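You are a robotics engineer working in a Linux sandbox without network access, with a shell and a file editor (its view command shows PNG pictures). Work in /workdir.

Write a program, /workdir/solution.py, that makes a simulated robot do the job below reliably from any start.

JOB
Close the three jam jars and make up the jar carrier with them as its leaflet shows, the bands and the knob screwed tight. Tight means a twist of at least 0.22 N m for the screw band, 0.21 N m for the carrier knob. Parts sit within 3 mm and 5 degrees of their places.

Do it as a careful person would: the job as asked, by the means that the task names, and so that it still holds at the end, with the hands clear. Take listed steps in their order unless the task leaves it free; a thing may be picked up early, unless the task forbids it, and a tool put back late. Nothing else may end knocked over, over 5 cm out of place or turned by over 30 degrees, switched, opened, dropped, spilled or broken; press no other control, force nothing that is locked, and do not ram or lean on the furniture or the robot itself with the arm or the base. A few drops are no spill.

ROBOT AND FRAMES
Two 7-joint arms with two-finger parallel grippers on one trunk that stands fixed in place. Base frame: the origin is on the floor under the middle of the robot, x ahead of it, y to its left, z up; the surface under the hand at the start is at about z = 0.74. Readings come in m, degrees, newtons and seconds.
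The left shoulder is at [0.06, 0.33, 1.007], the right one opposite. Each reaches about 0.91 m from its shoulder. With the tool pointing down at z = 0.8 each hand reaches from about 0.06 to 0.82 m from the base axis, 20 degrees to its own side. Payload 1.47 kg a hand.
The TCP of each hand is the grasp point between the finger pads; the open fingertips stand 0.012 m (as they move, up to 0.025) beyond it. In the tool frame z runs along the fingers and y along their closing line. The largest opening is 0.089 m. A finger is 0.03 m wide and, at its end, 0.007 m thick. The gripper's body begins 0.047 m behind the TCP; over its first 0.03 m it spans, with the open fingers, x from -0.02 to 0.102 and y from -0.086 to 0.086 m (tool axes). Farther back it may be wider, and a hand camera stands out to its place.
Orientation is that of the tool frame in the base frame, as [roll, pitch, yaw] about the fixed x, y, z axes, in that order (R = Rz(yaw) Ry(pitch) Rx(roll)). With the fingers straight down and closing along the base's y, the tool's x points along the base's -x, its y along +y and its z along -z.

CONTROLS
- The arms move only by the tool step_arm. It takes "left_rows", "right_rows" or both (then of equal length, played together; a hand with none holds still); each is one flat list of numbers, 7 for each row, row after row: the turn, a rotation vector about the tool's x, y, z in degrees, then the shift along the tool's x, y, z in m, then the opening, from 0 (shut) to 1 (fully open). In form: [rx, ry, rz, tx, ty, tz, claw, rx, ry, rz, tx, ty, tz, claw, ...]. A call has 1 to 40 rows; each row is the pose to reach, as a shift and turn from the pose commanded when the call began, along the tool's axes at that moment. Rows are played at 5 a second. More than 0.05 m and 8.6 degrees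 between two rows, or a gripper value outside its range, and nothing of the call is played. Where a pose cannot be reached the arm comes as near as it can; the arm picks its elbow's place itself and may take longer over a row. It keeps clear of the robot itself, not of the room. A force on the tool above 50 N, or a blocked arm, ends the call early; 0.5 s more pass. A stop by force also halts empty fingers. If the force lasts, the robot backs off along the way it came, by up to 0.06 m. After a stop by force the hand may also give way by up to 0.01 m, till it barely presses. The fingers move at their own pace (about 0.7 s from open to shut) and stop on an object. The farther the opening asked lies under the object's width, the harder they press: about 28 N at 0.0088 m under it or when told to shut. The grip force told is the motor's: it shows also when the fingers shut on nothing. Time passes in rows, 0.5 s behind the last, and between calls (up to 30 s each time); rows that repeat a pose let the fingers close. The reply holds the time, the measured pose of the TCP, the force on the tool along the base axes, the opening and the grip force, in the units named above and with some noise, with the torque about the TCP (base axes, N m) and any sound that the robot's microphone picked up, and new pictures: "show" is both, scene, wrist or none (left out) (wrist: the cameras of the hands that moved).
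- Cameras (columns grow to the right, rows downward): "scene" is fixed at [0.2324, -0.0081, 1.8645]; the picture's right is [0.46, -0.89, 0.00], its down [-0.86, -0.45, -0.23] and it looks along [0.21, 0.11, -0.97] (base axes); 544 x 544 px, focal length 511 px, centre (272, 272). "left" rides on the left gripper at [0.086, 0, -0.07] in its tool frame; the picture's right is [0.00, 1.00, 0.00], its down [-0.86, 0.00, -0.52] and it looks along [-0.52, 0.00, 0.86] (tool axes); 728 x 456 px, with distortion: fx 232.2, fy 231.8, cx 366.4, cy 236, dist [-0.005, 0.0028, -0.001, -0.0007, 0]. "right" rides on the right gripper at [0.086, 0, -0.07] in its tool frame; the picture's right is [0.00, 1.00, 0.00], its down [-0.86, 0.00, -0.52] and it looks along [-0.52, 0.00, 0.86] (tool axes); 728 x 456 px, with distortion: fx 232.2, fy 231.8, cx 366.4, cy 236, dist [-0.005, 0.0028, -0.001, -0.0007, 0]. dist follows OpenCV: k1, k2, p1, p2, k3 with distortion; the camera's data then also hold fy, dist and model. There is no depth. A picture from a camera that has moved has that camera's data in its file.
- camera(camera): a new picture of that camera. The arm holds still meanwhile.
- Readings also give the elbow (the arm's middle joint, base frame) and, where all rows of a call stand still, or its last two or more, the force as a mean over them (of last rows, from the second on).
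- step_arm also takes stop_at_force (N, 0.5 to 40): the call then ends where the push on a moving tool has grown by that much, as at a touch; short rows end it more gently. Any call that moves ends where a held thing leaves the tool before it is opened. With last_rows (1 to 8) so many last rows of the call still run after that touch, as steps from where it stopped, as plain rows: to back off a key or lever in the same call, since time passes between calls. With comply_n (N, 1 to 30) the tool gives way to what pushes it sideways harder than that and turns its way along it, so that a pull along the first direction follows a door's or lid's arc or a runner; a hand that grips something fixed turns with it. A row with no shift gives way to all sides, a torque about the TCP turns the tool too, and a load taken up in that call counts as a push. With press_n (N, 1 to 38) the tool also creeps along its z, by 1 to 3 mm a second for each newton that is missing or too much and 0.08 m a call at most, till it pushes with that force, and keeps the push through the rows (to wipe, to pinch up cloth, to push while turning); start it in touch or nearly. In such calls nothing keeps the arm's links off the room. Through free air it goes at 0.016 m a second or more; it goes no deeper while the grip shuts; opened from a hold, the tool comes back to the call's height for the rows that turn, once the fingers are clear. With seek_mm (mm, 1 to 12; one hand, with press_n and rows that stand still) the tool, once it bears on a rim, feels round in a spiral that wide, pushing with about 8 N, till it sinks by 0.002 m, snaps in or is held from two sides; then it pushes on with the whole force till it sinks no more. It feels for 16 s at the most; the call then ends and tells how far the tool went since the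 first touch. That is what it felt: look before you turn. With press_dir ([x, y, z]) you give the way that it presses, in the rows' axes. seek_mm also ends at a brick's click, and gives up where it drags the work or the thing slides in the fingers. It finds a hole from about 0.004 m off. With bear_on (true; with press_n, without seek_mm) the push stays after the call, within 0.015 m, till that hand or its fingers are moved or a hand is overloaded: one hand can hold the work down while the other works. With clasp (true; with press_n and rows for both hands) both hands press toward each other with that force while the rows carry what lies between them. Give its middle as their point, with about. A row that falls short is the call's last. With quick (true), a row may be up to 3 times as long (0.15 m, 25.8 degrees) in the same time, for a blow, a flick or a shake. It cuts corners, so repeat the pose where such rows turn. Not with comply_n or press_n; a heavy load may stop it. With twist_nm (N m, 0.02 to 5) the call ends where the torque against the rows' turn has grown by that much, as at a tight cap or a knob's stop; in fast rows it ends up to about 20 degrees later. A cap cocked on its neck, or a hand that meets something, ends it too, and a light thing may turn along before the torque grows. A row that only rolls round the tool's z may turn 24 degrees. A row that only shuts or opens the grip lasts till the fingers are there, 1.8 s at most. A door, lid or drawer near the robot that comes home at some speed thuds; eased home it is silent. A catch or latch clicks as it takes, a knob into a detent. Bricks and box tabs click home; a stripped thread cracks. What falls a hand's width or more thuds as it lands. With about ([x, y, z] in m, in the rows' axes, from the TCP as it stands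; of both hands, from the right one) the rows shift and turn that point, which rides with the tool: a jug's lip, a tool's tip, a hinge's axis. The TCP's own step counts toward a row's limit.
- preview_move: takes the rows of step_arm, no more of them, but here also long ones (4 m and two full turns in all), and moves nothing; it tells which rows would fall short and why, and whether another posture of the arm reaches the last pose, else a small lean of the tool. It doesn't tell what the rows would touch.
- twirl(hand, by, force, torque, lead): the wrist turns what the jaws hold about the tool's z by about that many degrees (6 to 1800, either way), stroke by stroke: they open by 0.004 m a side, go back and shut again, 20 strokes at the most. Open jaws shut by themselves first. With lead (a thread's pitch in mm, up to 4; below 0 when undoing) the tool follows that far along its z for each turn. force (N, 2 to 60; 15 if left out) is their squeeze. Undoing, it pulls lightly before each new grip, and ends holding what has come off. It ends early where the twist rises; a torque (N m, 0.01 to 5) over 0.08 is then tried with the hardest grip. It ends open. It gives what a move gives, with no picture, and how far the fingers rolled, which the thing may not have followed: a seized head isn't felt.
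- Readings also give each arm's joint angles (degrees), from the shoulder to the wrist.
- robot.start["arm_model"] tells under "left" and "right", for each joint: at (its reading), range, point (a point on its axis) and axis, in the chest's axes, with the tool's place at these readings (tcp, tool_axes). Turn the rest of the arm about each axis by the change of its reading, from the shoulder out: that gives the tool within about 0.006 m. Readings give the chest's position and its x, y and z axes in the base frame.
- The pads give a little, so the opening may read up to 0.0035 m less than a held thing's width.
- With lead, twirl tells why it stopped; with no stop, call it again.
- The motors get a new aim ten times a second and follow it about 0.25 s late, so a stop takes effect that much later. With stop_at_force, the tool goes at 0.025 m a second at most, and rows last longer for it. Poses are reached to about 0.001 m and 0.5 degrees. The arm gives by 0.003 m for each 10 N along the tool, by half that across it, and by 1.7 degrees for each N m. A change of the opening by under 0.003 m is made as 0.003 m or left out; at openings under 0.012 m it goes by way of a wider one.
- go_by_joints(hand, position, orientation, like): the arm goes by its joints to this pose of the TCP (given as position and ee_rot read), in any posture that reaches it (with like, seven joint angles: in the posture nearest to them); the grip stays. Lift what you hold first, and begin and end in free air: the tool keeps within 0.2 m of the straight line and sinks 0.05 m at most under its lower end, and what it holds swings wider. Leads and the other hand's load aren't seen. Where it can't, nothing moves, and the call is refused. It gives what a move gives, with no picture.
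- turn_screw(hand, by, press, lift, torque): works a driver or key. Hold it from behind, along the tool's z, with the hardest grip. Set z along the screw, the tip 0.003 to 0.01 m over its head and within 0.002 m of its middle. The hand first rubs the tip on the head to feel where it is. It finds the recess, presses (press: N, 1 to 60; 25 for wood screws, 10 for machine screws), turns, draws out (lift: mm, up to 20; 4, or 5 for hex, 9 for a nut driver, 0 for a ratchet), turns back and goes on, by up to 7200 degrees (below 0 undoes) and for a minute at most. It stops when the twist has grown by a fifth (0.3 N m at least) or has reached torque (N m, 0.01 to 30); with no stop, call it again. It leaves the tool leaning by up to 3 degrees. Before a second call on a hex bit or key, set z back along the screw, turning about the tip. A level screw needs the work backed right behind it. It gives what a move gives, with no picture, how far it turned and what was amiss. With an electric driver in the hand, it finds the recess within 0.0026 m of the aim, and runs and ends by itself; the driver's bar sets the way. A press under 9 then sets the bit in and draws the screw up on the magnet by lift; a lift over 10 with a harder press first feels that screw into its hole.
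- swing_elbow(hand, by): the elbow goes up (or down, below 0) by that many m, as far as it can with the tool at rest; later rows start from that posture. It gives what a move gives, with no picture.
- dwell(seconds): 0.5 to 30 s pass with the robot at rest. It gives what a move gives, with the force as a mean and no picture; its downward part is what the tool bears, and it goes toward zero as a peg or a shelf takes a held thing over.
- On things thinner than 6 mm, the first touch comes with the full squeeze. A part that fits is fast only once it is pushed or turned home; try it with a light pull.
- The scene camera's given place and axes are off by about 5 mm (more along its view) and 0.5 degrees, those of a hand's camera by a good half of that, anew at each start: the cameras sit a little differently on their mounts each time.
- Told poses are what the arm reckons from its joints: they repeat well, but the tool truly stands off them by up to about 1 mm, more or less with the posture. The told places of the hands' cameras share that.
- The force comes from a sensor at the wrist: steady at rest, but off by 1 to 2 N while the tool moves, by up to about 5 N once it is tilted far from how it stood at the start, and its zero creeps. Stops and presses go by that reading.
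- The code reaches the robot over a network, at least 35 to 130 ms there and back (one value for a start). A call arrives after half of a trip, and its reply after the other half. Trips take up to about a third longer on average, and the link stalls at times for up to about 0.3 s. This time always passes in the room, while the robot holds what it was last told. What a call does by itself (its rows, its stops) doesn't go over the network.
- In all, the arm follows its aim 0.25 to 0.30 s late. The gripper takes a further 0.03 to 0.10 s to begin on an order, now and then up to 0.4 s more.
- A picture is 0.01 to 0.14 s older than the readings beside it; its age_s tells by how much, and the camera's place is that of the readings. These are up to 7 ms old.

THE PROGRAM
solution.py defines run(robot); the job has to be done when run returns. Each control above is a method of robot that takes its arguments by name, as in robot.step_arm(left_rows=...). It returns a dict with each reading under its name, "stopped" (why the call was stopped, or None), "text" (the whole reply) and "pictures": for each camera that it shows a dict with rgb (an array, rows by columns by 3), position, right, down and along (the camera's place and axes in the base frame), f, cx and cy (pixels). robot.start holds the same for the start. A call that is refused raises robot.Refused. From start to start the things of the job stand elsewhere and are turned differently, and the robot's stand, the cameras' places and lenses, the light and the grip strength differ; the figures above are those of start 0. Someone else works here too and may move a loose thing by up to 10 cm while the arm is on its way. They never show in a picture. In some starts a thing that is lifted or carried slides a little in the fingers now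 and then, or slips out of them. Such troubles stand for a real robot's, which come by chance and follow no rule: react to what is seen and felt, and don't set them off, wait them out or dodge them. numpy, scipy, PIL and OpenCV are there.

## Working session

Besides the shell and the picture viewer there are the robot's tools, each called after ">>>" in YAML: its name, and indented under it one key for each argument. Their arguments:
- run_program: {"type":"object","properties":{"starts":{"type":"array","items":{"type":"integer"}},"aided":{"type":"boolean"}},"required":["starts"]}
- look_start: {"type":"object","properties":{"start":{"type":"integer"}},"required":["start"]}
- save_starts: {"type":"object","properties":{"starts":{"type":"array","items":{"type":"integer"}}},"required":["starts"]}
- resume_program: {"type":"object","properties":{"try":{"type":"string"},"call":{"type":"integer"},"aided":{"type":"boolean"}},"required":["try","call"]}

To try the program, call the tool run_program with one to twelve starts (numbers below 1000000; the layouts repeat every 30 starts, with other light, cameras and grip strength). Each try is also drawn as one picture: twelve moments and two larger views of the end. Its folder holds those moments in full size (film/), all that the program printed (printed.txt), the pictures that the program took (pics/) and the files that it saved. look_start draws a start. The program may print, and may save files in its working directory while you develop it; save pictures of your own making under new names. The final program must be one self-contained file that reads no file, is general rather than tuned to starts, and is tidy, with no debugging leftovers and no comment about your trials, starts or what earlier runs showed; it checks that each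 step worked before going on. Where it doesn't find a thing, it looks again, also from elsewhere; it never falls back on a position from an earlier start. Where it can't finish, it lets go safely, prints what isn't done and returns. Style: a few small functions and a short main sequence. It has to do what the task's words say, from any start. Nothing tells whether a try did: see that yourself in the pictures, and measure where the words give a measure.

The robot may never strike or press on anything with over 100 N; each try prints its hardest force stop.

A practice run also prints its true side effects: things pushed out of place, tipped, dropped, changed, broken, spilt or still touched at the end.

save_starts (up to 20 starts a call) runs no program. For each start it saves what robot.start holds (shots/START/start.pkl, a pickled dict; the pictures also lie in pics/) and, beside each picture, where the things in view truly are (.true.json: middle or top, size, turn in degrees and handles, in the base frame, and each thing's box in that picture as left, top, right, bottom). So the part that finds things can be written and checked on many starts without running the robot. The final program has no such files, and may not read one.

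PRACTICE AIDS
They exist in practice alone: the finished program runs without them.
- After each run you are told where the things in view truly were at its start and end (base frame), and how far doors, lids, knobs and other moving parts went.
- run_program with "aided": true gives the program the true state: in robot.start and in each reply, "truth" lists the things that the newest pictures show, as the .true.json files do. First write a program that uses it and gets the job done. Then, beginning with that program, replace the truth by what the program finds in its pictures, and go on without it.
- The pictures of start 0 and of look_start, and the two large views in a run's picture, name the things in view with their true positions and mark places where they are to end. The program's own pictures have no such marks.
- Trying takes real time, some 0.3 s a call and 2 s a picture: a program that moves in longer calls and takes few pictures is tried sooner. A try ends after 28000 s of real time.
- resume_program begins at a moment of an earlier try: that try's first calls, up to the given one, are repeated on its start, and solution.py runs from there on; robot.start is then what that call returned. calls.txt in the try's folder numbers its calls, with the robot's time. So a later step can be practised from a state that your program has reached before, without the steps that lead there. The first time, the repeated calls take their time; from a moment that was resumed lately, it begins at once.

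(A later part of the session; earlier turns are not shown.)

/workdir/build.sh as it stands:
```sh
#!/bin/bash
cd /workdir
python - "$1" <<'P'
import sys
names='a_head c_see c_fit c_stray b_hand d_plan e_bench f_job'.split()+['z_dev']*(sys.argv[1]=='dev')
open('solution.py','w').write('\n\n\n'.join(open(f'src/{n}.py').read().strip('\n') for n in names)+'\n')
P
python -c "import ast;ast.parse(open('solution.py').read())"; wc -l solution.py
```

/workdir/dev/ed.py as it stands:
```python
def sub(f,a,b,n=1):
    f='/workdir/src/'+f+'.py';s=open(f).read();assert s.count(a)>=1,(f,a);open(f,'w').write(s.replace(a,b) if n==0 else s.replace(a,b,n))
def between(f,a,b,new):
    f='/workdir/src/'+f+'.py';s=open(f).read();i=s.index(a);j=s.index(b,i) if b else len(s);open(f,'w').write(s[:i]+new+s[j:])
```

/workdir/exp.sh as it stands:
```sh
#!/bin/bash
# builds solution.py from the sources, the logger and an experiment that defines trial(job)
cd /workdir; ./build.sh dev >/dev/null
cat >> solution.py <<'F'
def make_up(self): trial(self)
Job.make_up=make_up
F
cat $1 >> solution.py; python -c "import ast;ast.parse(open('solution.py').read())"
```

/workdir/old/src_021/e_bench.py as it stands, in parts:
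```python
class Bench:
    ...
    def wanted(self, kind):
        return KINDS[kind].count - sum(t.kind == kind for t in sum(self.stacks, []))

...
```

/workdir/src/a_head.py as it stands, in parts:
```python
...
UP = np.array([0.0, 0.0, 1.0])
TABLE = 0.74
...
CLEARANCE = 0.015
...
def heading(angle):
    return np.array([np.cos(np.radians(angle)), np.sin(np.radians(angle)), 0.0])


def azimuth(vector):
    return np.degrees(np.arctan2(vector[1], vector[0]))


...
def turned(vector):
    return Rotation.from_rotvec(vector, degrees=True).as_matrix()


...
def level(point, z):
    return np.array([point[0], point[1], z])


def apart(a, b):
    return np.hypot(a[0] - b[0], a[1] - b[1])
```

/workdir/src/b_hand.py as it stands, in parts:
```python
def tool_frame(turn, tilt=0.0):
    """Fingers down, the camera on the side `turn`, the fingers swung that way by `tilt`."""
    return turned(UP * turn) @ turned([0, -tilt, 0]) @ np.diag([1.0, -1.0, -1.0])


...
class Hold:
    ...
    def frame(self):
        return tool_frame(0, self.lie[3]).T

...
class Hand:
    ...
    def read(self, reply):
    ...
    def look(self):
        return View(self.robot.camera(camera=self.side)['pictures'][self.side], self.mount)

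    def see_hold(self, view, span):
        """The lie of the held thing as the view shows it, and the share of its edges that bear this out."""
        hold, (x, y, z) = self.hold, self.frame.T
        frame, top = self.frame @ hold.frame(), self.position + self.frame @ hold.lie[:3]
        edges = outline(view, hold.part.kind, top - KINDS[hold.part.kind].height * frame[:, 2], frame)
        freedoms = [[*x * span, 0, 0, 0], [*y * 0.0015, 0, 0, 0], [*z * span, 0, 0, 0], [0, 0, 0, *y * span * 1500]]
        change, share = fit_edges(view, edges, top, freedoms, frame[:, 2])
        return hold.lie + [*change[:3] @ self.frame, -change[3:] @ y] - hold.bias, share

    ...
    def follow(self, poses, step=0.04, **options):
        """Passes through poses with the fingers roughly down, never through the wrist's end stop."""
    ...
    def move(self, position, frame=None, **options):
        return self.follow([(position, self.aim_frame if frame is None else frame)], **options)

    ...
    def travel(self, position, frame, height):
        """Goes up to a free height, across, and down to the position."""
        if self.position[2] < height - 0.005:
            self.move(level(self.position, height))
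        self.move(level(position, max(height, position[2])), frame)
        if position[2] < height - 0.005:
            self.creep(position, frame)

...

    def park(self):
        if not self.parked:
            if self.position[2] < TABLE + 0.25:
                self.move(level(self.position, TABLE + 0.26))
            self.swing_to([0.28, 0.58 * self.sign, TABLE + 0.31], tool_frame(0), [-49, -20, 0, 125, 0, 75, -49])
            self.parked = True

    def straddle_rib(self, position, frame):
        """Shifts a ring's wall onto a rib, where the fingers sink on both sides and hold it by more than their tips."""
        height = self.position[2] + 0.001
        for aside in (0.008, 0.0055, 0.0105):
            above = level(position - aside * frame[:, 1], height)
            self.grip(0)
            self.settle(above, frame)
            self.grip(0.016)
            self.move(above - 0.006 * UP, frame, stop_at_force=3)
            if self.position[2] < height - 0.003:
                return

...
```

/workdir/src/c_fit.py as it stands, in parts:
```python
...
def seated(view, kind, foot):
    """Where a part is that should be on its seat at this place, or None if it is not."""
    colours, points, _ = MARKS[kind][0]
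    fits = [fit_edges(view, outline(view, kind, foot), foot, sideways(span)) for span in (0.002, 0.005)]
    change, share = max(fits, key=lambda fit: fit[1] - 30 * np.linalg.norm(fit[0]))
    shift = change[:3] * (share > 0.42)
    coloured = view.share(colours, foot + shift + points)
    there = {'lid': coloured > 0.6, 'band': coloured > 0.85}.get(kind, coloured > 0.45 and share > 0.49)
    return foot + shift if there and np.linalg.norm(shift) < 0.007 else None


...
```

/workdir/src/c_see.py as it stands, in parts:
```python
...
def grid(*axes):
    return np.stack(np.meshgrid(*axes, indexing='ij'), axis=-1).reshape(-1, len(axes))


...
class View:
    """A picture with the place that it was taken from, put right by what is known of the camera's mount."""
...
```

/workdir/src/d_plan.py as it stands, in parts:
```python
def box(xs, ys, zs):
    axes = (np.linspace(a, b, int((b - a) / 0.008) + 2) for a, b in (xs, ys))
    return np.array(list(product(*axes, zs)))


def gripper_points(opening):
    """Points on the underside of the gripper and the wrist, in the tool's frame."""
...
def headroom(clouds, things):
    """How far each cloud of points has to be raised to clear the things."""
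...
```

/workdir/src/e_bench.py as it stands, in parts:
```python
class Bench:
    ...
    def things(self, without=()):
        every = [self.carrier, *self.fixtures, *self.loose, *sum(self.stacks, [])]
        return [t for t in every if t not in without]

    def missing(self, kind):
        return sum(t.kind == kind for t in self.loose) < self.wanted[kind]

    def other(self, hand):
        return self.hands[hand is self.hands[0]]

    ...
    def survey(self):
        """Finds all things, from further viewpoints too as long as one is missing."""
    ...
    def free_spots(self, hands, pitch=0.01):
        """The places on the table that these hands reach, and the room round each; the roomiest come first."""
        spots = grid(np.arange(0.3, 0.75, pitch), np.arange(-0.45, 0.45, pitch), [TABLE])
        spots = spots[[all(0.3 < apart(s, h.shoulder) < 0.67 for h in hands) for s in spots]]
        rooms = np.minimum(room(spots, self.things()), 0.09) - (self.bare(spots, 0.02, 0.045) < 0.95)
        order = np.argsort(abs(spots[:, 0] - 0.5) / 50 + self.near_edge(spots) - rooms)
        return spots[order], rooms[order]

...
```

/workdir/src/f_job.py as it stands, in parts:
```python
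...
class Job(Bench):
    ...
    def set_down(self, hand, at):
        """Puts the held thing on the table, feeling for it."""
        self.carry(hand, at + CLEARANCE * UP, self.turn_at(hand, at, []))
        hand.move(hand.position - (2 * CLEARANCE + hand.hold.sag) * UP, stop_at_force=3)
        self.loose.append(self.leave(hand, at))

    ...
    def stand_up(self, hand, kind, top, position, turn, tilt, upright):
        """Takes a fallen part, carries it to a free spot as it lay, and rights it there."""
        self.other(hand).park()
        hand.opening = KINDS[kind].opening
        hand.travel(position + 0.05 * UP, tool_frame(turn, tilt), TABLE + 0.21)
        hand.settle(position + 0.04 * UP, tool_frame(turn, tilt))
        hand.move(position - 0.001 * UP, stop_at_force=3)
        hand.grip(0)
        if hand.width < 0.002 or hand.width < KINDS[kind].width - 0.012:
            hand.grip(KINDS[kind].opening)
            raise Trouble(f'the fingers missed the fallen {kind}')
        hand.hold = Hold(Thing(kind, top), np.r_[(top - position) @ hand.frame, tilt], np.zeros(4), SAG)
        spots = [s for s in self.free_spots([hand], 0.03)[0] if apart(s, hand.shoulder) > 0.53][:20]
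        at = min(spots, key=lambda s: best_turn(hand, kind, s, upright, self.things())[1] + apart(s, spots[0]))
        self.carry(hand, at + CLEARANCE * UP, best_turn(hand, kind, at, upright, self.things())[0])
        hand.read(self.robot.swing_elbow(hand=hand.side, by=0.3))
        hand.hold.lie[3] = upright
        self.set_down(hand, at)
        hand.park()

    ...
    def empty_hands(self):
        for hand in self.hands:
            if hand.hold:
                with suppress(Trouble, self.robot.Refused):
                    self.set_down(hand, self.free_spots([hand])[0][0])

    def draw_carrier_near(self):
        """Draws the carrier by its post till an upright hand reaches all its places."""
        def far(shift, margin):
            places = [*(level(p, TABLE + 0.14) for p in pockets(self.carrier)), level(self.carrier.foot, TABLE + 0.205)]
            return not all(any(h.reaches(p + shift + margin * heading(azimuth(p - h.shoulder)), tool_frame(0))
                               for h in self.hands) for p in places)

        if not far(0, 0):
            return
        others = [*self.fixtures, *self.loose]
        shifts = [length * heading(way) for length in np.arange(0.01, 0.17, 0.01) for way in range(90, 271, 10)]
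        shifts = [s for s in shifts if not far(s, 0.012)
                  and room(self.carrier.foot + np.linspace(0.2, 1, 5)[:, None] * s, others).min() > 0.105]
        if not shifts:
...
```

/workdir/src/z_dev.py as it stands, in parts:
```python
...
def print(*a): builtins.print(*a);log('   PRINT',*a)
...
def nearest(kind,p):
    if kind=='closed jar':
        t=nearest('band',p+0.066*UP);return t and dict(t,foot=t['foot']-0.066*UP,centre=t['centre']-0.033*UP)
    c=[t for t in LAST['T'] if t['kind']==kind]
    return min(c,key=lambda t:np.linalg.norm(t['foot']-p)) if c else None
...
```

>>> resume_program:
  try: "046_start123"
  call: 261
  aided: true

```text
start 123: the program ran to its end; ended at 556 s after 16 calls; force stops 0; side effects: none; picture: runs/047_start123/film.png
truly, at the start (base frame, m): jar carrier middle [0.644, 0.068, 0.813], turned 92.0 degrees; glass-top jar middle [0.397, 0.052, 0.782], turned -34.0 degrees; sealing ring middle [0.483, -0.132, 0.756], turned -84.0 degrees; glass disc lid middle [0.393, -0.259, 0.746], turned 162.0 degrees; glass-top jar middle [0.572, 0.364, 0.782], turned 90.0 degrees; sealing ring middle [0.492, -0.213, 0.756], turned -84.0 degrees; glass disc lid middle [0.374, -0.05, 0.746], turned -161.0 degrees; glass-top jar middle [0.533, 0.502, 0.782], turned 140.0 degrees; sealing ring middle [0.5, -0.295, 0.756], turned -84.0 degrees; glass disc lid middle [0.561, -0.408, 0.746], turned -41.0 degrees; wooden sleeve middle [0.709, -0.233, 0.77], turned 49.0 degrees; screw band middle [0.427, 0.17, 0.753], turned 144.0 degrees; screw band middle [0.467, 0.279, 0.753], turned 160.0 degrees; screw band middle [0.569, 0.25, 0.753], turned 114.0 degrees; carrier knob middle [0.635, -0.299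, 0.755], turned -2.0 degrees; ribbed drying board middle [0.492, -0.213, 0.747], turned -84.0 degrees
truly, at the end (base frame, m): jar carrier middle [0.644, 0.068, 0.813], turned 92.0 degrees; glass-top jar middle [0.614, 0.013, 0.79], turned -116.0 degrees; sealing ring middle [0.612, 0.12, 0.824], turned -82.0 degrees; glass disc lid middle [0.393, -0.259, 0.746], turned 162.0 degrees; glass-top jar middle [0.612, 0.121, 0.79], turned -150.0 degrees; sealing ring middle [0.705, 0.07, 0.824], turned -14.0 degrees; glass disc lid middle [0.374, -0.05, 0.746], turned -161.0 degrees; glass-top jar middle [0.706, 0.07, 0.79], turned 120.0 degrees; sealing ring middle [0.675, -0.133, 0.742], turned 55.0 degrees; glass disc lid middle [0.561, -0.408, 0.746], turned -41.0 degrees; wooden sleeve middle [0.709, -0.233, 0.77], turned 49.0 degrees; screw band middle [0.427, 0.17, 0.753], turned 144.0 degrees; screw band middle [0.467, 0.279, 0.753], turned 160.0 degrees; screw band middle [0.569, 0.25, 0.753], turned 114.0 degrees; carrier knob middle [0.635, -0.299, 0.755], turned -2.0 degrees
arrive [ -0.5 -18.7  -5.2] [ 0.614 -0.136  0.825] 62
grip 0.0887 [ -0.6 -56.3 -19.4] [ 0.63  -0.102  0.839] 53
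grip 0.0 [-0.2 -8.  -5.3] [ 0.61  -0.146  0.825] 68
grip 0.04 [ -0.  -29.   -5.4] [ 0.619 -0.127  0.825] 68
roll 30 [57.1 13.8 73.6] [ 0.669 -0.155  0.769] 65
back [ 53.3 -47.1  78.1] [ 0.675 -0.133  0.742] 0
The carrier is made up; the bands and the knob are tight.
```

```bash
cd /workdir && mkdir -p old/c8 && cp src/*.py old/c8/ && cat dev/ed.py && PYTHONPATH=dev python - <<'E'
from ed import *
sub('b_hand','''    def see_hold(self, view, span):''','''    def wears_ring(self):
        """Whether a ring has ridden up a finger and hangs there."""
        ys = self.width / 2 + np.linspace(0, 0.02, 6)
        points = grid([0.018], [*ys, *-ys], np.linspace(-0.03, 0, 7))
        return self.look().share('red', self.position + points @ self.frame.T) > 0.04

    def see_hold(self, view, span):''')
sub('b_hand','''        height = self.position[2] + 0.001
''','''        height = max(self.position[2], position[2] - 0.0005) + 0.001
        self.move(level(position, height), frame)
''')
sub('f_job','''            if hand.hold:
                with suppress(Trouble, self.robot.Refused):
                    self.set_down(hand, self.free_spots([hand])[0][0])
''','''            with suppress(Trouble, self.robot.Refused):
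                if hand.hold:
                    self.set_down(hand, self.free_spots([hand])[0][0])
            with suppress(Trouble, self.robot.Refused):
                if self.under_way and self.missing('ring') and hand.wears_ring():
                    self.shed_ring(hand)

    def shed_ring(self, hand):
        """Rocks the hand low over bare table, so that a ring slides off its finger."""
        position = self.free_spots([hand])[0][0] + 0.06 * UP
        frames = tool_frame(azimuth(position - hand.shoulder)) @ turned(grid([0, 50, -50, 0], [0], [0]))
        position[2] += headroom(position + gripper_points(0.02) @ frames.swapaxes(1, 2), self.things()).max()
        hand.opening = 0.02
        hand.travel(position, frames[0], TABLE + 0.21)
        hand.follow([(position, frame) for frame in frames])
''')
sub('c_fit','''    there = {'lid': coloured > 0.6, 'band': coloured > 0.85}.get(kind, coloured > 0.45 and share > 0.49)
''','''    shiny = {'lid': 0.6, 'band': 0.85, 'closed jar': 0.85}
    there = coloured > shiny[kind] if kind in shiny else coloured > 0.45 and share > 0.49
''')
E
cat > exp/shed2.py <<'E'
def where(h,tag):
    w=h.wears_ring();t=nearest('ring',h.position)
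    print(tag,w,((t['centre']-h.position)@h.frame*1000).round(1),t['centre'],t['tilt'])
_share=View.share
def share(s,c,p):
    r=_share(s,c,p)
    if c=='red' and p.shape==(84,3): print('red',r)
    return r
View.share=share
def trial(job):
    h=job.hands[1];h.opening=0.017
    where(h,'start');where(job.hands[0],'left')
    job.wanted.update(jar=0,ring=0)
    job.survey();job.wanted.update(ring=1);job.under_way='ring',0
    where(h,'surveyed')
    job.empty_hands()
    where(h,'end')
E
./exp.sh exp/shed2.py
```

```text
def sub(f,a,b,n=1):
    f='/workdir/src/'+f+'.py';s=open(f).read();assert s.count(a)>=1,(f,a);open(f,'w').write(s.replace(a,b) if n==0 else s.replace(a,b,n))
def between(f,a,b,new):
    f='/workdir/src/'+f+'.py';s=open(f).read();i=s.index(a);j=s.index(b,i) if b else len(s);open(f,'w').write(s[:i]+new+s[j:])
```

>>> resume_program:
  try: "046_start123"
  call: 261
  aided: true

```text
start 123: the program ran to its end; ended at 588 s after 27 calls; force stops 0; side effects: jc ring2 is still touched; picture: runs/048_start123/film.png
truly, at the start (base frame, m): jar carrier middle [0.644, 0.068, 0.813], turned 92.0 degrees; glass-top jar middle [0.397, 0.052, 0.782], turned -34.0 degrees; sealing ring middle [0.483, -0.132, 0.756], turned -84.0 degrees; glass disc lid middle [0.393, -0.259, 0.746], turned 162.0 degrees; glass-top jar middle [0.572, 0.364, 0.782], turned 90.0 degrees; sealing ring middle [0.492, -0.213, 0.756], turned -84.0 degrees; glass disc lid middle [0.374, -0.05, 0.746], turned -161.0 degrees; glass-top jar middle [0.533, 0.502, 0.782], turned 140.0 degrees; sealing ring middle [0.5, -0.295, 0.756], turned -84.0 degrees; glass disc lid middle [0.561, -0.408, 0.746], turned -41.0 degrees; wooden sleeve middle [0.709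, -0.233, 0.77], turned 49.0 degrees; screw band middle [0.427, 0.17, 0.753], turned 144.0 degrees; screw band middle [0.467, 0.279, 0.753], turned 160.0 degrees; screw band middle [0.569, 0.25, 0.753], turned 114.0 degrees; carrier knob middle [0.635, -0.299, 0.755], turned -2.0 degrees; ribbed drying board middle [0.492, -0.213, 0.747], turned -84.0 degrees
truly, at the end (base frame, m): jar carrier middle [0.644, 0.068, 0.813], turned 92.0 degrees; glass-top jar middle [0.614, 0.013, 0.79], turned -116.0 degrees; sealing ring middle [0.612, 0.12, 0.824], turned -82.0 degrees; glass disc lid middle [0.393, -0.259, 0.746], turned 162.0 degrees; glass-top jar middle [0.612, 0.121, 0.79], turned -150.0 degrees; sealing ring middle [0.705, 0.07, 0.824], turned -14.0 degrees; glass disc lid middle [0.374, -0.05, 0.746], turned -161.0 degrees; glass-top jar middle [0.706, 0.07, 0.79], turned 120.0 degrees; sealing ring middle [0.283, -0.561, 1.05], turned 15.0 degrees; glass disc lid middle [0.561, -0.408, 0.746], turned -41.0 degrees; wooden sleeve middle [0.709, -0.233, 0.77], turned 49.0 degrees; screw band middle [0.427, 0.17, 0.753], turned 144.0 degrees; screw band middle [0.467, 0.279, 0.753], turned 160.0 degrees; screw band middle [0.569, 0.25, 0.753], turned 114.0 degrees; carrier knob middle [0.635, -0.299, 0.755], turned -2.0 degrees
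red 0.13095238095238096
start True [ -0.7 -18.5  -4.5] [ 0.279 -0.562  1.055] 63
red 0.0
left False [330.7 460.5 225.2] [0.612 0.12  0.824] 0
red 0.14444444444444446
surveyed True [  2.6 -54.1 -12.9] [ 0.282 -0.526  1.063] 59
red 0.0
red 0.1430438842203548
red 0.13053221288515407
end True [  3.1 -19.   -0.8] [ 0.458 -0.433  0.801] 58
The carrier is made up; the bands and the knob are tight.
```

```bash
cd /workdir && grep -E "shed_ring" runs/048_start123/log.txt | cut -c1-220; cat > exp/shed1.py <<'E'
def where(h,tag):
    h.look();t=nearest('ring',h.position)
    print(tag,((t['centre']-h.position)@h.frame*1000).round(1),t['centre'],t['tilt'],'lean',round(np.degrees(np.arccos(-h.frame[2,2]))),h.joints)
    return np.linalg.norm(t['centre']-h.position)<0.07 and t['centre'][2]>0.75
def trial(job):
    h=job.hands[1];h.opening=0.03
    p=np.array([0.66,-0.42,TABLE+0.11]);turn=azimuth(p-h.shoulder)-90
    h.travel(p,tool_frame(turn),TABLE+0.25)
    where(h,'arrive')
    for roll in (20,30,40,50,60,70,80,60,40,20,0):
        h.move(p,tool_frame(turn)@turned([roll,0,0]))
        if not where(h,f'roll {roll}'): break
E
./exp.sh exp/shed1.py
```

```text
569.4 r move<travel<shed_ring [0.4503, -0.4502, 0.95] [179.9, -0.2, -17.0] F [-0.1, -0.1, 0.6] T 0.02 w 0.0195 q 21 -4 
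583.0 r shed_ring<empty_hands<trial [0.4494, -0.4502, 0.8002] [-180.0, -0.1, -17.3] F [0.0, 0.1, 0.5] T 0.02 w 0.0195 q 20 3 
```

>>> resume_program:
  try: "046_start123"
  call: 261
  aided: true

```text
start 123: the program ran to its end; ended at 561 s after 24 calls; force stops 0; side effects: none; picture: runs/049_start123/film.png
truly, at the start (base frame, m): jar carrier middle [0.644, 0.068, 0.813], turned 92.0 degrees; glass-top jar middle [0.397, 0.052, 0.782], turned -34.0 degrees; sealing ring middle [0.483, -0.132, 0.756], turned -84.0 degrees; glass disc lid middle [0.393, -0.259, 0.746], turned 162.0 degrees; glass-top jar middle [0.572, 0.364, 0.782], turned 90.0 degrees; sealing ring middle [0.492, -0.213, 0.756], turned -84.0 degrees; glass disc lid middle [0.374, -0.05, 0.746], turned -161.0 degrees; glass-top jar middle [0.533, 0.502, 0.782], turned 140.0 degrees; sealing ring middle [0.5, -0.295, 0.756], turned -84.0 degrees; glass disc lid middle [0.561, -0.408, 0.746], turned -41.0 degrees; wooden sleeve middle [0.709, -0.233, 0.77], turned 49.0 degrees; screw band middle [0.427, 0.17, 0.753], turned 144.0 degrees; screw band middle [0.467, 0.279, 0.753], turned 160.0 degrees; screw band middle [0.569, 0.25, 0.753], turned 114.0 degrees; carrier knob middle [0.635, -0.299, 0.755], turned -2.0 degrees; ribbed drying board middle [0.492, -0.213, 0.747], turned -84.0 degrees
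truly, at the end (base frame, m): jar carrier middle [0.644, 0.068, 0.813], turned 92.0 degrees; glass-top jar middle [0.614, 0.013, 0.79], turned -116.0 degrees; sealing ring middle [0.612, 0.12, 0.824], turned -82.0 degrees; glass disc lid middle [0.393, -0.259, 0.746], turned 162.0 degrees; glass-top jar middle [0.612, 0.121, 0.79], turned -150.0 degrees; sealing ring middle [0.705, 0.07, 0.824], turned -14.0 degrees; glass disc lid middle [0.374, -0.05, 0.746], turned -161.0 degrees; glass-top jar middle [0.706, 0.07, 0.79], turned 120.0 degrees; sealing ring middle [0.734, -0.453, 0.742], turned -88.0 degrees; glass disc lid middle [0.561, -0.408, 0.746], turned -41.0 degrees; wooden sleeve middle [0.709, -0.233, 0.77], turned 49.0 degrees; screw band middle [0.427, 0.17, 0.753], turned 144.0 degrees; screw band middle [0.467, 0.279, 0.753], turned 160.0 degrees; screw band middle [0.569, 0.25, 0.753], turned 114.0 degrees; carrier knob middle [0.635, -0.299, 0.755], turned -2.0 degrees
arrive [ -0.4 -24.4  -2.7] [ 0.685 -0.423  0.853] 47 lean 0 [-25.9, 35.2, 22.1, 90.3, -15.0, 57.6, 99.2]
roll 20 [ -0.4 -24.7  -2.3] [ 0.682 -0.423  0.861] 36 lean 20 [-30.3, 24.7, 22.2, 114.2, -20.1, 23.7, 104.2]
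roll 30 [  0.3 -24.9  -2.5] [ 0.681 -0.423  0.864] 35 lean 30 [-25.5, 22.8, 14.5, 121.8, -27.9, 6.5, 111.5]
roll 40 [ -0.7 -25.2  -2.4] [ 0.678 -0.423  0.868] 34 lean 40 [-4.6, 23.4, -10.6, 126.9, -34.4, -12.1, 122.0]
roll 50 [ -0.7 -24.4  -2.3] [ 0.674 -0.421  0.87 ] 36 lean 50 [14.3, 30.1, -30.1, 131.7, -23.9, -32.1, 119.6]
roll 60 [ -1.3 -24.3  -1.9] [ 0.671 -0.42   0.872] 40 lean 60 [18.5, 37.7, -32.7, 133.5, -12.6, -48.6, 115.1]
roll 70 [ -1.6 -22.4  -2.9] [ 0.665 -0.419  0.872] 49 lean 70 [19.5, 46.7, -32.6, 132.1, -4.4, -63.9, 115.0]
roll 80 [ -0.1 -12.2   6.8] [ 0.669 -0.421  0.861] 85 lean 80 [18.0, 55.2, -30.0, 128.0, 3.4, -76.6, 114.3]
roll 60 [  0.1 -14.6  16.7] [ 0.681 -0.424  0.854] 85 lean 60 [18.2, 37.8, -32.4, 133.6, -12.3, -48.9, 115.0]
roll 40 [ 21.2   9.2 132.9] [ 0.734 -0.453  0.742] 0 lean 40 [-3.9, 23.6, -12.0, 126.4, -39.2, -12.4, 126.9]
The carrier is made up; the bands and the knob are tight.
```

```bash
cd /workdir && PYTHONPATH=dev python - <<'E'
from ed import *
between('b_hand','    def wears_ring(self):','    def see_hold(','''    def ring_finger(self):
        """The side (1 or -1) of the finger that a ring has ridden up and hangs on, or 0."""
        view, ys = self.look(), self.width / 2 + np.linspace(0, 0.02, 6)
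        fingers = np.array([grid([0.018], side * ys, np.linspace(-0.03, 0, 7)) for side in (1, -1)])
        reds = view.share('red', self.position + fingers @ self.frame.T)
        return (1, -1)[reds.argmax()] * (reds.max() > 0.08)

''')
between('f_job','''                if self.under_way and self.missing('ring')''','    def draw_carrier_near','''                if self.under_way and self.missing('ring'):
                    self.shed_ring(hand)

    def shed_ring(self, hand):
        """If a ring hangs on a finger, leans the hand out and back over bare table, so that it slides off."""
        side = hand.ring_finger()
        spots = [s for s in self.free_spots([hand], 0.03)[0] if apart(s, hand.shoulder) > 0.58][:8]
        if not side:
            return
        swept = box((-0.33, 0), (-0.09, 0.09), [CLEARANCE])
        rises = headroom(np.array([s + swept @ turned(UP * azimuth(s - hand.shoulder)).T for s in spots]), self.things())
        at = spots[rises.argmin()] + rises.min() * UP
        out = azimuth(at - hand.shoulder)
        poses = [(at + height * UP, turned(lean * heading(out - 90)) @ tool_frame(out + 90 * side))
                 for height, lean in ((0.12, 0), (0.12, 84), (0.12, 84), (0.08, 55), (0.06, 30), (0.06, 0))]
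        self.other(hand).park()
        hand.park()
        hand.opening = 0.03
        hand.travel(*poses[0], TABLE + 0.21)
        hand.follow(poses)

''')
sub('f_job','''        spots = [s for s in self.free_spots([hand], 0.03)[0] if apart(s, hand.shoulder) > 0.58][:8]
        if not side:
            return
''','''        if not side:
            return
        spots = [s for s in self.free_spots([hand], 0.03)[0] if apart(s, hand.shoulder) > 0.58][:8]
''')
E
sed -i 's/h.wears_ring()/h.ring_finger()/; s/p.shape==(84,3)/p.shape==(2,42,3)/' exp/shed2.py; ./exp.sh exp/shed2.py
```

```text
(no output)
```

>>> resume_program:
  try: "046_start123"
  call: 261
  aided: true

```text
start 123: the program ran to its end; ended at 585 s after 27 calls; force stops 0; side effects: none; picture: runs/050_start123/film.png
truly, at the start (base frame, m): jar carrier middle [0.644, 0.068, 0.813], turned 92.0 degrees; glass-top jar middle [0.397, 0.052, 0.782], turned -34.0 degrees; sealing ring middle [0.483, -0.132, 0.756], turned -84.0 degrees; glass disc lid middle [0.393, -0.259, 0.746], turned 162.0 degrees; glass-top jar middle [0.572, 0.364, 0.782], turned 90.0 degrees; sealing ring middle [0.492, -0.213, 0.756], turned -84.0 degrees; glass disc lid middle [0.374, -0.05, 0.746], turned -161.0 degrees; glass-top jar middle [0.533, 0.502, 0.782], turned 140.0 degrees; sealing ring middle [0.5, -0.295, 0.756], turned -84.0 degrees; glass disc lid middle [0.561, -0.408, 0.746], turned -41.0 degrees; wooden sleeve middle [0.709, -0.233, 0.77], turned 49.0 degrees; screw band middle [0.427, 0.17, 0.753], turned 144.0 degrees; screw band middle [0.467, 0.279, 0.753], turned 160.0 degrees; screw band middle [0.569, 0.25, 0.753], turned 114.0 degrees; carrier knob middle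 [0.635, -0.299, 0.755], turned -2.0 degrees; ribbed drying board middle [0.492, -0.213, 0.747], turned -84.0 degrees
truly, at the end (base frame, m): jar carrier middle [0.644, 0.068, 0.813], turned 92.0 degrees; glass-top jar middle [0.614, 0.013, 0.79], turned -116.0 degrees; sealing ring middle [0.612, 0.12, 0.824], turned -82.0 degrees; glass disc lid middle [0.393, -0.259, 0.746], turned 162.0 degrees; glass-top jar middle [0.612, 0.121, 0.79], turned -150.0 degrees; sealing ring middle [0.705, 0.07, 0.824], turned -14.0 degrees; glass disc lid middle [0.374, -0.05, 0.746], turned -161.0 degrees; glass-top jar middle [0.706, 0.07, 0.79], turned 120.0 degrees; sealing ring middle [0.693, -0.108, 0.742], turned 44.0 degrees; glass disc lid middle [0.561, -0.408, 0.746], turned -41.0 degrees; wooden sleeve middle [0.709, -0.233, 0.77], turned 49.0 degrees; screw band middle [0.427, 0.17, 0.753], turned 144.0 degrees; screw band middle [0.467, 0.279, 0.753], turned 160.0 degrees; screw band middle [0.569, 0.25, 0.753], turned 114.0 degrees; carrier knob middle [0.635, -0.299, 0.755], turned -2.0 degrees
red [0.     0.2619]
start -1 [ -0.7 -18.5  -4.5] [ 0.279 -0.562  1.055] 63
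red [0. 0.]
left 0 [330.7 460.5 225.2] [0.612 0.12  0.824] 0
red [0.    0.323]
surveyed -1 [  2.1 -53.8 -12.4] [ 0.282 -0.527  1.063] 59
red [0. 0.]
red [0.     0.3177]
red [0. 0.]
end 0 [-21.2 -72.7  70.5] [ 0.693 -0.108  0.742] 0
The carrier is made up; the bands and the knob are tight.
```

```bash
cd /workdir && PYTHONPATH=dev python - <<'E'
from ed import *
sub('f_job','''        self.other(hand).park()
        hand.park()
        hand.opening = 0.03
        hand.travel(*poses[0], TABLE + 0.21)
        hand.follow(poses)
''','''        self.other(hand).park()
        hand.opening = 0.03
        hand.travel(*poses[0], TABLE + 0.21)
        hand.raise_elbow()
        hand.follow(poses)
        hand.park()
''')
sub('f_job','''        hand.read(self.robot.swing_elbow(hand=hand.side, by=0.3))
''','''        hand.raise_elbow()
''')
sub('b_hand','''    def park(self):''','''    def raise_elbow(self):
        self.read(self.robot.swing_elbow(hand=self.side, by=0.3))

    def park(self):''')
E
./build.sh dev
```

```text
1490 solution.py
```

>>> run_program:
  starts: [123,129,132,133,134,135,136,137,138,139]
  aided: true

```text
start 123: the program ran to its end; ended at 1388 s after 612 calls; force stops 0; side effects: none; picture: runs/051_start123/film.png
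truly, at the start (base frame, m): jar carrier middle [0.644, 0.068, 0.813], turned 92.0 degrees; glass-top jar middle [0.397, 0.052, 0.782], turned -34.0 degrees; sealing ring middle [0.483, -0.132, 0.756], turned -84.0 degrees; glass disc lid middle [0.393, -0.259, 0.746], turned 162.0 degrees; glass-top jar middle [0.572, 0.364, 0.782], turned 90.0 degrees; sealing ring middle [0.492, -0.213, 0.756], turned -84.0 degrees; glass disc lid middle [0.374, -0.05, 0.746], turned -161.0 degrees; glass-top jar middle [0.533, 0.502, 0.782], turned 140.0 degrees; sealing ring middle [0.5, -0.295, 0.756], turned -84.0 degrees; glass disc lid middle [0.561, -0.408, 0.746], turned -41.0 degrees; wooden sleeve middle [0.709, -0.233, 0.77], turned 49.0 degrees; screw band middle [0.427, 0.17, 0.753], turned 144.0 degrees; screw band middle [0.467, 0.279, 0.753], turned 160.0 degrees; screw band middle [0.569, 0.25, 0.753], turned 114.0 degrees; carrier knob middle [0.635, -0.299, 0.755], turned -2.0 degrees; ribbed drying board middle [0.492, -0.213, 0.747], turned -84.0 degrees
truly, at the end (base frame, m): jar carrier middle [0.644, 0.068, 0.813], turned 92.0 degrees; glass-top jar middle [0.615, 0.014, 0.79], turned -53.0 degrees; glass disc lid middle [0.611, 0.119, 0.832], turned 2.0 degrees; glass-top jar middle [0.611, 0.119, 0.79], turned -89.0 degrees; glass disc lid middle [0.707, 0.071, 0.832], turned -130.0 degrees; glass-top jar middle [0.707, 0.071, 0.79], turned 120.0 degrees; glass disc lid middle [0.615, 0.014, 0.832], turned -52.0 degrees; wooden sleeve middle [0.644, 0.068, 0.845], turned 103.0 degrees; screw band middle [0.707, 0.071, 0.827], turned -36.0 degrees; screw band middle [0.615, 0.014, 0.827], turned -35.0 degrees; screw band middle [0.611, 0.119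, 0.827], turned 79.0 degrees; carrier knob middle [0.644, 0.068, 0.89], turned 10.0 degrees
The carrier is made up; the bands and the knob are tight.

start 129: the program ran to its end; ended at 1424 s after 629 calls; force stops 0; side effects: none; picture: runs/051_start129/film.png
truly, at the start (base frame, m): jar carrier middle [0.554, 0.145, 0.813], turned -83.0 degrees; glass-top jar middle [0.537, 0.314, 0.782], turned -97.0 degrees; sealing ring middle [0.512, -0.048, 0.756], turned -89.0 degrees; glass disc lid middle [0.682, -0.025, 0.746], turned -111.0 degrees; glass-top jar middle [0.521, 0.43, 0.782], turned 85.0 degrees; sealing ring middle [0.513, -0.13, 0.756], turned -89.0 degrees; glass disc lid middle [0.516, -0.375, 0.746], turned 10.0 degrees; glass-top jar middle [0.517, 0.521, 0.782], turned 83.0 degrees; sealing ring middle [0.514, -0.212, 0.756], turned -89.0 degrees; glass disc lid middle [0.647, -0.108, 0.746], turned -84.0 degrees; wooden sleeve middle [0.74, 0.101, 0.77], turned -48.0 degrees; screw band middle [0.723, 0.224, 0.753], turned -79.0 degrees; screw band middle [0.386, 0.219, 0.753], turned -149.0 degrees; screw band middle [0.616, 0.432, 0.753], turned -85.0 degrees; carrier knob middle [0.415, -0.093, 0.755], turned 146.0 degrees; ribbed drying board middle [0.513, -0.13, 0.747], turned -89.0 degrees
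truly, at the end (base frame, m): jar carrier middle [0.554, 0.145, 0.813], turned -83.0 degrees; glass-top jar middle [0.593, 0.095, 0.79], turned -73.0 degrees; glass disc lid middle [0.578, 0.203, 0.832], turned 10.0 degrees; glass-top jar middle [0.579, 0.203, 0.79], turned -154.0 degrees; glass disc lid middle [0.494, 0.136, 0.832], turned -115.0 degrees; glass-top jar middle [0.494, 0.136, 0.79], turned -56.0 degrees; glass disc lid middle [0.593, 0.096, 0.832], turned -51.0 degrees; wooden sleeve middle [0.555, 0.145, 0.845], turned -48.0 degrees; screw band middle [0.579, 0.203, 0.827], turned -174.0 degrees; screw band middle [0.593, 0.095, 0.827], turned 70.0 degrees; screw band middle [0.494, 0.136, 0.827], turned 7.0 degrees; carrier knob middle [0.554, 0.145, 0.89], turned 163.0 degrees
Looking again: the jar is no longer where it stood
The carrier is made up; the bands and the knob are tight.

start 132: the program ran to its end; ended at 1474 s after 652 calls; force stops 0; side effects: none; picture: runs/051_start132/film.png
truly, at the start (base frame, m): jar carrier middle [0.507, 0.11, 0.813], turned 11.0 degrees; glass-top jar middle [0.491, 0.325, 0.782], turned 63.0 degrees; sealing ring middle [0.433, -0.096, 0.756], turned -79.0 degrees; glass disc lid middle [0.842, -0.201, 0.746], turned -120.0 degrees; glass-top jar middle [0.698, 0.211, 0.782], turned -150.0 degrees; sealing ring middle [0.448, -0.177, 0.756], turned -79.0 degrees; glass disc lid middle [0.68, 0.121, 0.746], turned -85.0 degrees; glass-top jar middle [0.411, 0.504, 0.782], turned 69.0 degrees; sealing ring middle [0.463, -0.257, 0.756], turned -79.0 degrees; glass disc lid middle [0.691, -0.193, 0.746], turned 52.0 degrees; wooden sleeve middle [0.576, -0.084, 0.77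], turned -122.0 degrees; screw band middle [0.581, 0.299, 0.753], turned -2.0 degrees; screw band middle [0.592, 0.578, 0.753], turned 51.0 degrees; screw band middle [0.737, 0.446, 0.753], turned 140.0 degrees; carrier knob middle [0.531, -0.346, 0.755], turned -28.0 degrees; ribbed drying board middle [0.448, -0.177, 0.747], turned -79.0 degrees
truly, at the end (base frame, m): jar carrier middle [0.507, 0.11, 0.813], turned 11.0 degrees; glass-top jar middle [0.52, 0.049, 0.79], turned 46.0 degrees; glass disc lid middle [0.521, 0.049, 0.832], turned -3.0 degrees; glass-top jar middle [0.555, 0.151, 0.79], turned -35.0 degrees; glass disc lid middle [0.555, 0.15, 0.832], turned -1.0 degrees; glass-top jar middle [0.45, 0.13, 0.79], turned -75.0 degrees; glass disc lid middle [0.45, 0.13, 0.832], turned -129.0 degrees; wooden sleeve middle [0.507, 0.11, 0.845], turned -111.0 degrees; screw band middle [0.52, 0.049, 0.827], turned -163.0 degrees; screw band middle [0.45, 0.13, 0.827], turned 103.0 degrees; screw band middle [0.555, 0.151, 0.827], turned 4.0 degrees
Looking again: the jar is no longer where it stood
Looking again: the jar slipped out of the fingers
The carrier is made up; the bands and the knob are tight.

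start 133: the program ran to its end; ended at 1417 s after 602 calls; force stops 0; side effects: none; picture: runs/051_start133/film.png
truly, at the start (base frame, m): jar carrier middle [0.615, 0.094, 0.813], turned 178.0 degrees; glass-top jar middle [0.446, 0.149, 0.782], turned -95.0 degrees; sealing ring middle [0.512, -0.107, 0.756], turned -93.0 degrees; glass disc lid middle [0.708, -0.075, 0.746], turned -44.0 degrees; glass-top jar middle [0.505, 0.345, 0.782], turned 180.0 degrees; sealing ring middle [0.507, -0.189, 0.756], turned -93.0 degrees; glass disc lid middle [0.763, -0.293, 0.746], turned -65.0 degrees; glass-top jar middle [0.642, 0.341, 0.782], turned 167.0 degrees; sealing ring middle [0.503, -0.271, 0.756], turned -93.0 degrees; glass disc lid middle [0.738, -0.187, 0.746], turned -46.0 degrees; wooden sleeve middle [0.465, -0.369, 0.77], turned 175.0 degrees; screw band middle [0.589, 0.252, 0.753], turned 84.0 degrees; screw band middle [0.369, 0.359, 0.753], turned -160.0 degrees; screw band middle [0.478, 0.522, 0.753], turned -176.0 degrees; carrier knob middle [0.611, -0.09, 0.755], turned -88.0 degrees; ribbed drying board middle [0.507, -0.189, 0.747], turned -93.0 degrees
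truly, at the end (base frame, m): jar carrier middle [0.616, 0.094, 0.813], turned 178.0 degrees; glass-top jar middle [0.669, 0.06, 0.79], turned -44.0 degrees; glass disc lid middle [0.561, 0.066, 0.832], turned 168.0 degrees; glass-top jar middle [0.561, 0.066, 0.79], turned 92.0 degrees; glass disc lid middle [0.67, 0.061, 0.832], turned -3.0 degrees; glass-top jar middle [0.619, 0.156, 0.79], turned -40.0 degrees; glass disc lid middle [0.62, 0.156, 0.832], turned 67.0 degrees; wooden sleeve middle [0.615, 0.093, 0.845], turned -132.0 degrees; screw band middle [0.619, 0.156, 0.827], turned -79.0 degrees; screw band middle [0.669, 0.06, 0.827], turned 46.0 degrees; screw band middle [0.561, 0.066, 0.827], turned -66.0 degrees; carrier knob middle [0.616, 0.094, 0.89], turned -78.0 degrees
The carrier is made up; the bands and the knob are tight.

start 134: the program ran to its end; ended at 1406 s after 638 calls; force stops 0; side effects: none; picture: runs/051_start134/film.png
truly, at the start (base frame, m): jar carrier middle [0.481, 0.154, 0.813], turned -88.0 degrees; glass-top jar middle [0.399, 0.39, 0.782], turned -143.0 degrees; sealing ring middle [0.369, -0.038, 0.756], turned -101.0 degrees; glass disc lid middle [0.661, -0.219, 0.746], turned 81.0 degrees; glass-top jar middle [0.551, 0.351, 0.782], turned 12.0 degrees; sealing ring middle [0.353, -0.119, 0.756], turned -101.0 degrees; glass disc lid middle [0.664, -0.027, 0.746], turned -130.0 degrees; glass-top jar middle [0.452, 0.58, 0.782], turned -124.0 degrees; sealing ring middle [0.338, -0.199, 0.756], turned -101.0 degrees; glass disc lid middle [0.576, -0.122, 0.746], turned 27.0 degrees; wooden sleeve middle [0.604, -0.257, 0.77], turned 155.0 degrees; screw band middle [0.672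, 0.063, 0.753], turned -74.0 degrees; screw band middle [0.633, 0.471, 0.753], turned -12.0 degrees; screw band middle [0.674, 0.335, 0.753], turned 0.0 degrees; carrier knob middle [0.491, -0.064, 0.755], turned 141.0 degrees; ribbed drying board middle [0.353, -0.119, 0.747], turned -101.0 degrees
truly, at the end (base frame, m): jar carrier middle [0.482, 0.154, 0.813], turned -88.0 degrees; glass-top jar middle [0.516, 0.102, 0.79], turned -149.0 degrees; glass disc lid middle [0.517, 0.102, 0.832], turned 129.0 degrees; glass-top jar middle [0.51, 0.209, 0.79], turned 134.0 degrees; glass disc lid middle [0.42, 0.152, 0.832], turned -140.0 degrees; glass-top jar middle [0.42, 0.151, 0.79], turned 92.0 degrees; glass disc lid middle [0.51, 0.208, 0.832], turned 141.0 degrees; wooden sleeve middle [0.481, 0.154, 0.845], turned -165.0 degrees; screw band middle [0.516, 0.102, 0.827], turned 175.0 degrees; screw band middle [0.42, 0.151, 0.827], turned 88.0 degrees; screw band middle [0.51, 0.209, 0.827], turned -154.0 degrees; carrier knob middle [0.482, 0.154, 0.89], turned -130.0 degrees
Looking again: the knob is no longer where it stood
The carrier is made up; the bands and the knob are tight.

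start 135: the program ran to its end; ended at 1433 s after 632 calls; force stops 0; side effects: none; picture: runs/051_start135/film.png
truly, at the start (base frame, m): jar carrier middle [0.458, -0.014, 0.813], turned 98.0 degrees; glass-top jar middle [0.645, 0.356, 0.782], turned -15.0 degrees; sealing ring middle [0.425, -0.193, 0.756], turned -103.0 degrees; glass disc lid middle [0.729, -0.175, 0.746], turned 158.0 degrees; glass-top jar middle [0.395, 0.264, 0.782], turned 133.0 degrees; sealing ring middle [0.406, -0.273, 0.756], turned -103.0 degrees; glass disc lid middle [0.615, -0.228, 0.746], turned 39.0 degrees; glass-top jar middle [0.631, 0.256, 0.782], turned 59.0 degrees; sealing ring middle [0.387, -0.352, 0.756], turned -103.0 degrees; glass disc lid middle [0.711, -0.396, 0.746], turned -162.0 degrees; wooden sleeve middle [0.68, 0.164, 0.77], turned 159.0 degrees; screw band middle [0.541, 0.161, 0.753], turned 85.0 degrees; screw band middle [0.634, 0.097, 0.753], turned 84.0 degrees; screw band middle [0.527, 0.303, 0.753], turned 10.0 degrees; carrier knob middle [0.672, -0.096, 0.755], turned 125.0 degrees; ribbed drying board middle [0.406, -0.273, 0.747], turned -103.0 degrees
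truly, at the end (base frame, m): jar carrier middle [0.458, -0.014, 0.813], turned 98.0 degrees; glass-top jar middle [0.52, -0.006, 0.79], turned 44.0 degrees; glass disc lid middle [0.521, -0.006, 0.832], turned -150.0 degrees; glass-top jar middle [0.435, -0.072, 0.79], turned 96.0 degrees; glass disc lid middle [0.421, 0.036, 0.832], turned -179.0 degrees; glass-top jar middle [0.42, 0.036, 0.79], turned -109.0 degrees; glass disc lid middle [0.434, -0.071, 0.832], turned -160.0 degrees; wooden sleeve middle [0.459, -0.014, 0.845], turned 129.0 degrees; screw band middle [0.42, 0.036, 0.827], turned 60.0 degrees; screw band middle [0.52, -0.006, 0.827], turned -89.0 degrees; screw band middle [0.435, -0.072, 0.827], turned 177.0 degrees; carrier knob middle [0.458, -0.014, 0.89], turned 133.0 degrees
Looking again: the jar is no longer where it stood
The carrier is made up; the bands and the knob are tight.

start 136: the program ran to its end; ended at 1421 s after 620 calls; force stops 0; side effects: none; picture: runs/051_start136/film.png
truly, at the start (base frame, m): jar carrier middle [0.509, 0.107, 0.813], turned -87.0 degrees; glass-top jar middle [0.34, 0.136, 0.782], turned -104.0 degrees; sealing ring middle [0.457, -0.073, 0.756], turned -97.0 degrees; glass disc lid middle [0.67, 0.113, 0.746], turned 143.0 degrees; glass-top jar middle [0.544, 0.394, 0.782], turned 42.0 degrees; sealing ring middle [0.447, -0.154, 0.756], turned -97.0 degrees; glass disc lid middle [0.335, -0.272, 0.746], turned 32.0 degrees; glass-top jar middle [0.36, 0.278, 0.782], turned 94.0 degrees; sealing ring middle [0.438, -0.235, 0.756], turned -97.0 degrees; glass disc lid middle [0.539, -0.306, 0.746], turned 155.0 degrees; wooden sleeve middle [0.657, -0.059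, 0.77], turned 19.0 degrees; screw band middle [0.649, 0.283, 0.753], turned -147.0 degrees; screw band middle [0.692, 0.398, 0.753], turned -112.0 degrees; screw band middle [0.602, 0.512, 0.753], turned -96.0 degrees; carrier knob middle [0.327, -0.062, 0.755], turned -168.0 degrees; ribbed drying board middle [0.447, -0.154, 0.747], turned -97.0 degrees
truly, at the end (base frame, m): jar carrier middle [0.509, 0.107, 0.813], turned -87.0 degrees; glass-top jar middle [0.448, 0.103, 0.79], turned -143.0 degrees; glass disc lid middle [0.544, 0.056, 0.832], turned -155.0 degrees; glass-top jar middle [0.537, 0.162, 0.79], turned 152.0 degrees; glass disc lid middle [0.538, 0.162, 0.832], turned 132.0 degrees; glass-top jar middle [0.544, 0.056, 0.79], turned 106.0 degrees; glass disc lid middle [0.448, 0.102, 0.832], turned 20.0 degrees; wooden sleeve middle [0.508, 0.107, 0.845], turned 18.0 degrees; screw band middle [0.448, 0.103, 0.827], turned -31.0 degrees; screw band middle [0.537, 0.162, 0.827], turned 113.0 degrees; screw band middle [0.544, 0.056, 0.827], turned 89.0 degrees; carrier knob middle [0.509, 0.107, 0.89], turned -150.0 degrees
Looking again: the jar is no longer where it stood
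The carrier is made up; the bands and the knob are tight.

start 137: the program ran to its end; ended at 1352 s after 600 calls; force stops 0; side effects: none; picture: runs/051_start137/film.png
truly, at the start (base frame, m): jar carrier middle [0.637, 0.084, 0.813], turned -86.0 degrees; glass-top jar middle [0.599, 0.343, 0.782], turned -53.0 degrees; sealing ring middle [0.464, -0.075, 0.756], turned -95.0 degrees; glass disc lid middle [0.393, 0.031, 0.746], turned -141.0 degrees; glass-top jar middle [0.472, 0.391, 0.782], turned 56.0 degrees; sealing ring middle [0.456, -0.157, 0.756], turned -95.0 degrees; glass disc lid middle [0.554, -0.09, 0.746], turned 7.0 degrees; glass-top jar middle [0.476, 0.251, 0.782], turned -37.0 degrees; sealing ring middle [0.449, -0.238, 0.756], turned -95.0 degrees; glass disc lid middle [0.667, -0.095, 0.746], turned -125.0 degrees; wooden sleeve middle [0.803, -0.123, 0.77], turned 121.0 degrees; screw band middle [0.399, 0.145, 0.753], turned -77.0 degrees; screw band middle [0.69, 0.307, 0.753], turned 5.0 degrees; screw band middle [0.6, 0.612, 0.753], turned 163.0 degrees; carrier knob middle [0.549, -0.164, 0.755], turned -161.0 degrees; ribbed drying board middle [0.456, -0.157, 0.747], turned -95.0 degrees
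truly, at the end (base frame, m): jar carrier middle [0.647, 0.16, 0.813], turned -83.0 degrees; glass-top jar middle [0.673, 0.217, 0.79], turned 78.0 degrees; glass disc lid middle [0.673, 0.217, 0.832], turned -9.0 degrees; glass-top jar middle [0.686, 0.111, 0.79], turned 59.0 degrees; glass disc lid middle [0.686, 0.111, 0.832], turned 90.0 degrees; glass-top jar middle [0.586, 0.152, 0.79], turned -134.0 degrees; glass disc lid middle [0.586, 0.152, 0.832], turned -43.0 degrees; wooden sleeve middle [0.647, 0.161, 0.845], turned 129.0 degrees; screw band middle [0.686, 0.111, 0.827], turned 171.0 degrees; screw band middle [0.673, 0.217, 0.827], turned -161.0 degrees; screw band middle [0.586, 0.152, 0.827], turned -120.0 degrees; carrier knob middle [0.647, 0.16, 0.89], turned -152.0 degrees
The carrier is made up; the bands and the knob are tight.

start 138: the program ran to its end; ended at 1411 s after 622 calls; force stops 0; side effects: none; picture: runs/051_start138/film.png
truly, at the start (base frame, m): jar carrier middle [0.595, -0.051, 0.813], turned -87.0 degrees; glass-top jar middle [0.552, 0.122, 0.782], turned 105.0 degrees; sealing ring middle [0.552, -0.24, 0.756], turned -110.0 degrees; glass disc lid middle [0.436, -0.12, 0.746], turned 33.0 degrees; glass-top jar middle [0.388, 0.242, 0.782], turned 46.0 degrees; sealing ring middle [0.524, -0.317, 0.756], turned -110.0 degrees; glass disc lid middle [0.765, -0.376, 0.746], turned -16.0 degrees; glass-top jar middle [0.395, 0.369, 0.782], turned 32.0 degrees; sealing ring middle [0.496, -0.394, 0.756], turned -110.0 degrees; glass disc lid middle [0.379, -0.349, 0.746], turned 100.0 degrees; wooden sleeve middle [0.683, 0.148, 0.77], turned 0.0 degrees; screw band middle [0.515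, 0.396, 0.753], turned -25.0 degrees; screw band middle [0.388, 0.131, 0.753], turned 74.0 degrees; screw band middle [0.621, 0.335, 0.753], turned -83.0 degrees; carrier knob middle [0.635, -0.213, 0.755], turned 36.0 degrees; ribbed drying board middle [0.524, -0.317, 0.747], turned -110.0 degrees
truly, at the end (base frame, m): jar carrier middle [0.595, -0.051, 0.813], turned -87.0 degrees; glass-top jar middle [0.623, 0.005, 0.79], turned -115.0 degrees; glass disc lid middle [0.534, -0.055, 0.832], turned -88.0 degrees; glass-top jar middle [0.629, -0.103, 0.79], turned -10.0 degrees; glass disc lid middle [0.629, -0.103, 0.832], turned 40.0 degrees; glass-top jar middle [0.534, -0.054, 0.79], turned -71.0 degrees; glass disc lid middle [0.623, 0.004, 0.832], turned -169.0 degrees; wooden sleeve middle [0.595, -0.051, 0.845], turned -21.0 degrees; screw band middle [0.534, -0.054, 0.827], turned 75.0 degrees; screw band middle [0.629, -0.103, 0.827], turned -108.0 degrees; screw band middle [0.623, 0.005, 0.827], turned 173.0 degrees; carrier knob middle [0.595, -0.051, 0.89], turned 69.0 degrees
Looking again: the jar is no longer where it stood
The carrier is made up; the bands and the knob are tight.

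start 139: the program ran to its end; ended at 1343 s after 599 calls; force stops 0; side effects: none; picture: runs/051_start139/film.png
truly, at the start (base frame, m): jar carrier middle [0.519, 0.044, 0.813], turned 180.0 degrees; glass-top jar middle [0.427, 0.424, 0.782], turned -68.0 degrees; sealing ring middle [0.456, -0.119, 0.756], turned -92.0 degrees; glass disc lid middle [0.539, -0.302, 0.746], turned 146.0 degrees; glass-top jar middle [0.355, 0.08, 0.782], turned 59.0 degrees; sealing ring middle [0.453, -0.201, 0.756], turned -92.0 degrees; glass disc lid middle [0.678, -0.045, 0.746], turned -150.0 degrees; glass-top jar middle [0.6, 0.525, 0.782], turned -25.0 degrees; sealing ring middle [0.451, -0.283, 0.756], turned -92.0 degrees; glass disc lid middle [0.336, -0.319, 0.746], turned 62.0 degrees; wooden sleeve middle [0.695, -0.264, 0.77], turned 165.0 degrees; screw band middle [0.321, 0.184, 0.753], turned -101.0 degrees; screw band middle [0.734, 0.426, 0.753], turned 10.0 degrees; screw band middle [0.455, 0.302, 0.753], turned -40.0 degrees; carrier knob middle [0.493, -0.398, 0.755], turned 19.0 degrees; ribbed drying board middle [0.453, -0.201, 0.747], turned -92.0 degrees
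truly, at the end (base frame, m): jar carrier middle [0.519, 0.044, 0.813], turned 180.0 degrees; glass-top jar middle [0.467, 0.014, 0.79], turned -166.0 degrees; glass disc lid middle [0.466, 0.015, 0.832], turned 16.0 degrees; glass-top jar middle [0.574, 0.012, 0.79], turned 132.0 degrees; glass disc lid middle [0.573, 0.013, 0.832], turned -167.0 degrees; glass-top jar middle [0.521, 0.107, 0.79], turned 106.0 degrees; glass disc lid middle [0.521, 0.107, 0.832], turned 172.0 degrees; wooden sleeve middle [0.52, 0.044, 0.845], turned -162.0 degrees; screw band middle [0.574, 0.012, 0.827], turned 135.0 degrees; screw band middle [0.521, 0.107, 0.827], turned -75.0 degrees; screw band middle [0.467, 0.014, 0.827], turned 87.0 degrees; carrier knob middle [0.519, 0.044, 0.89], turned 58.0 degrees
The carrier is made up; the bands and the knob are tight.
```

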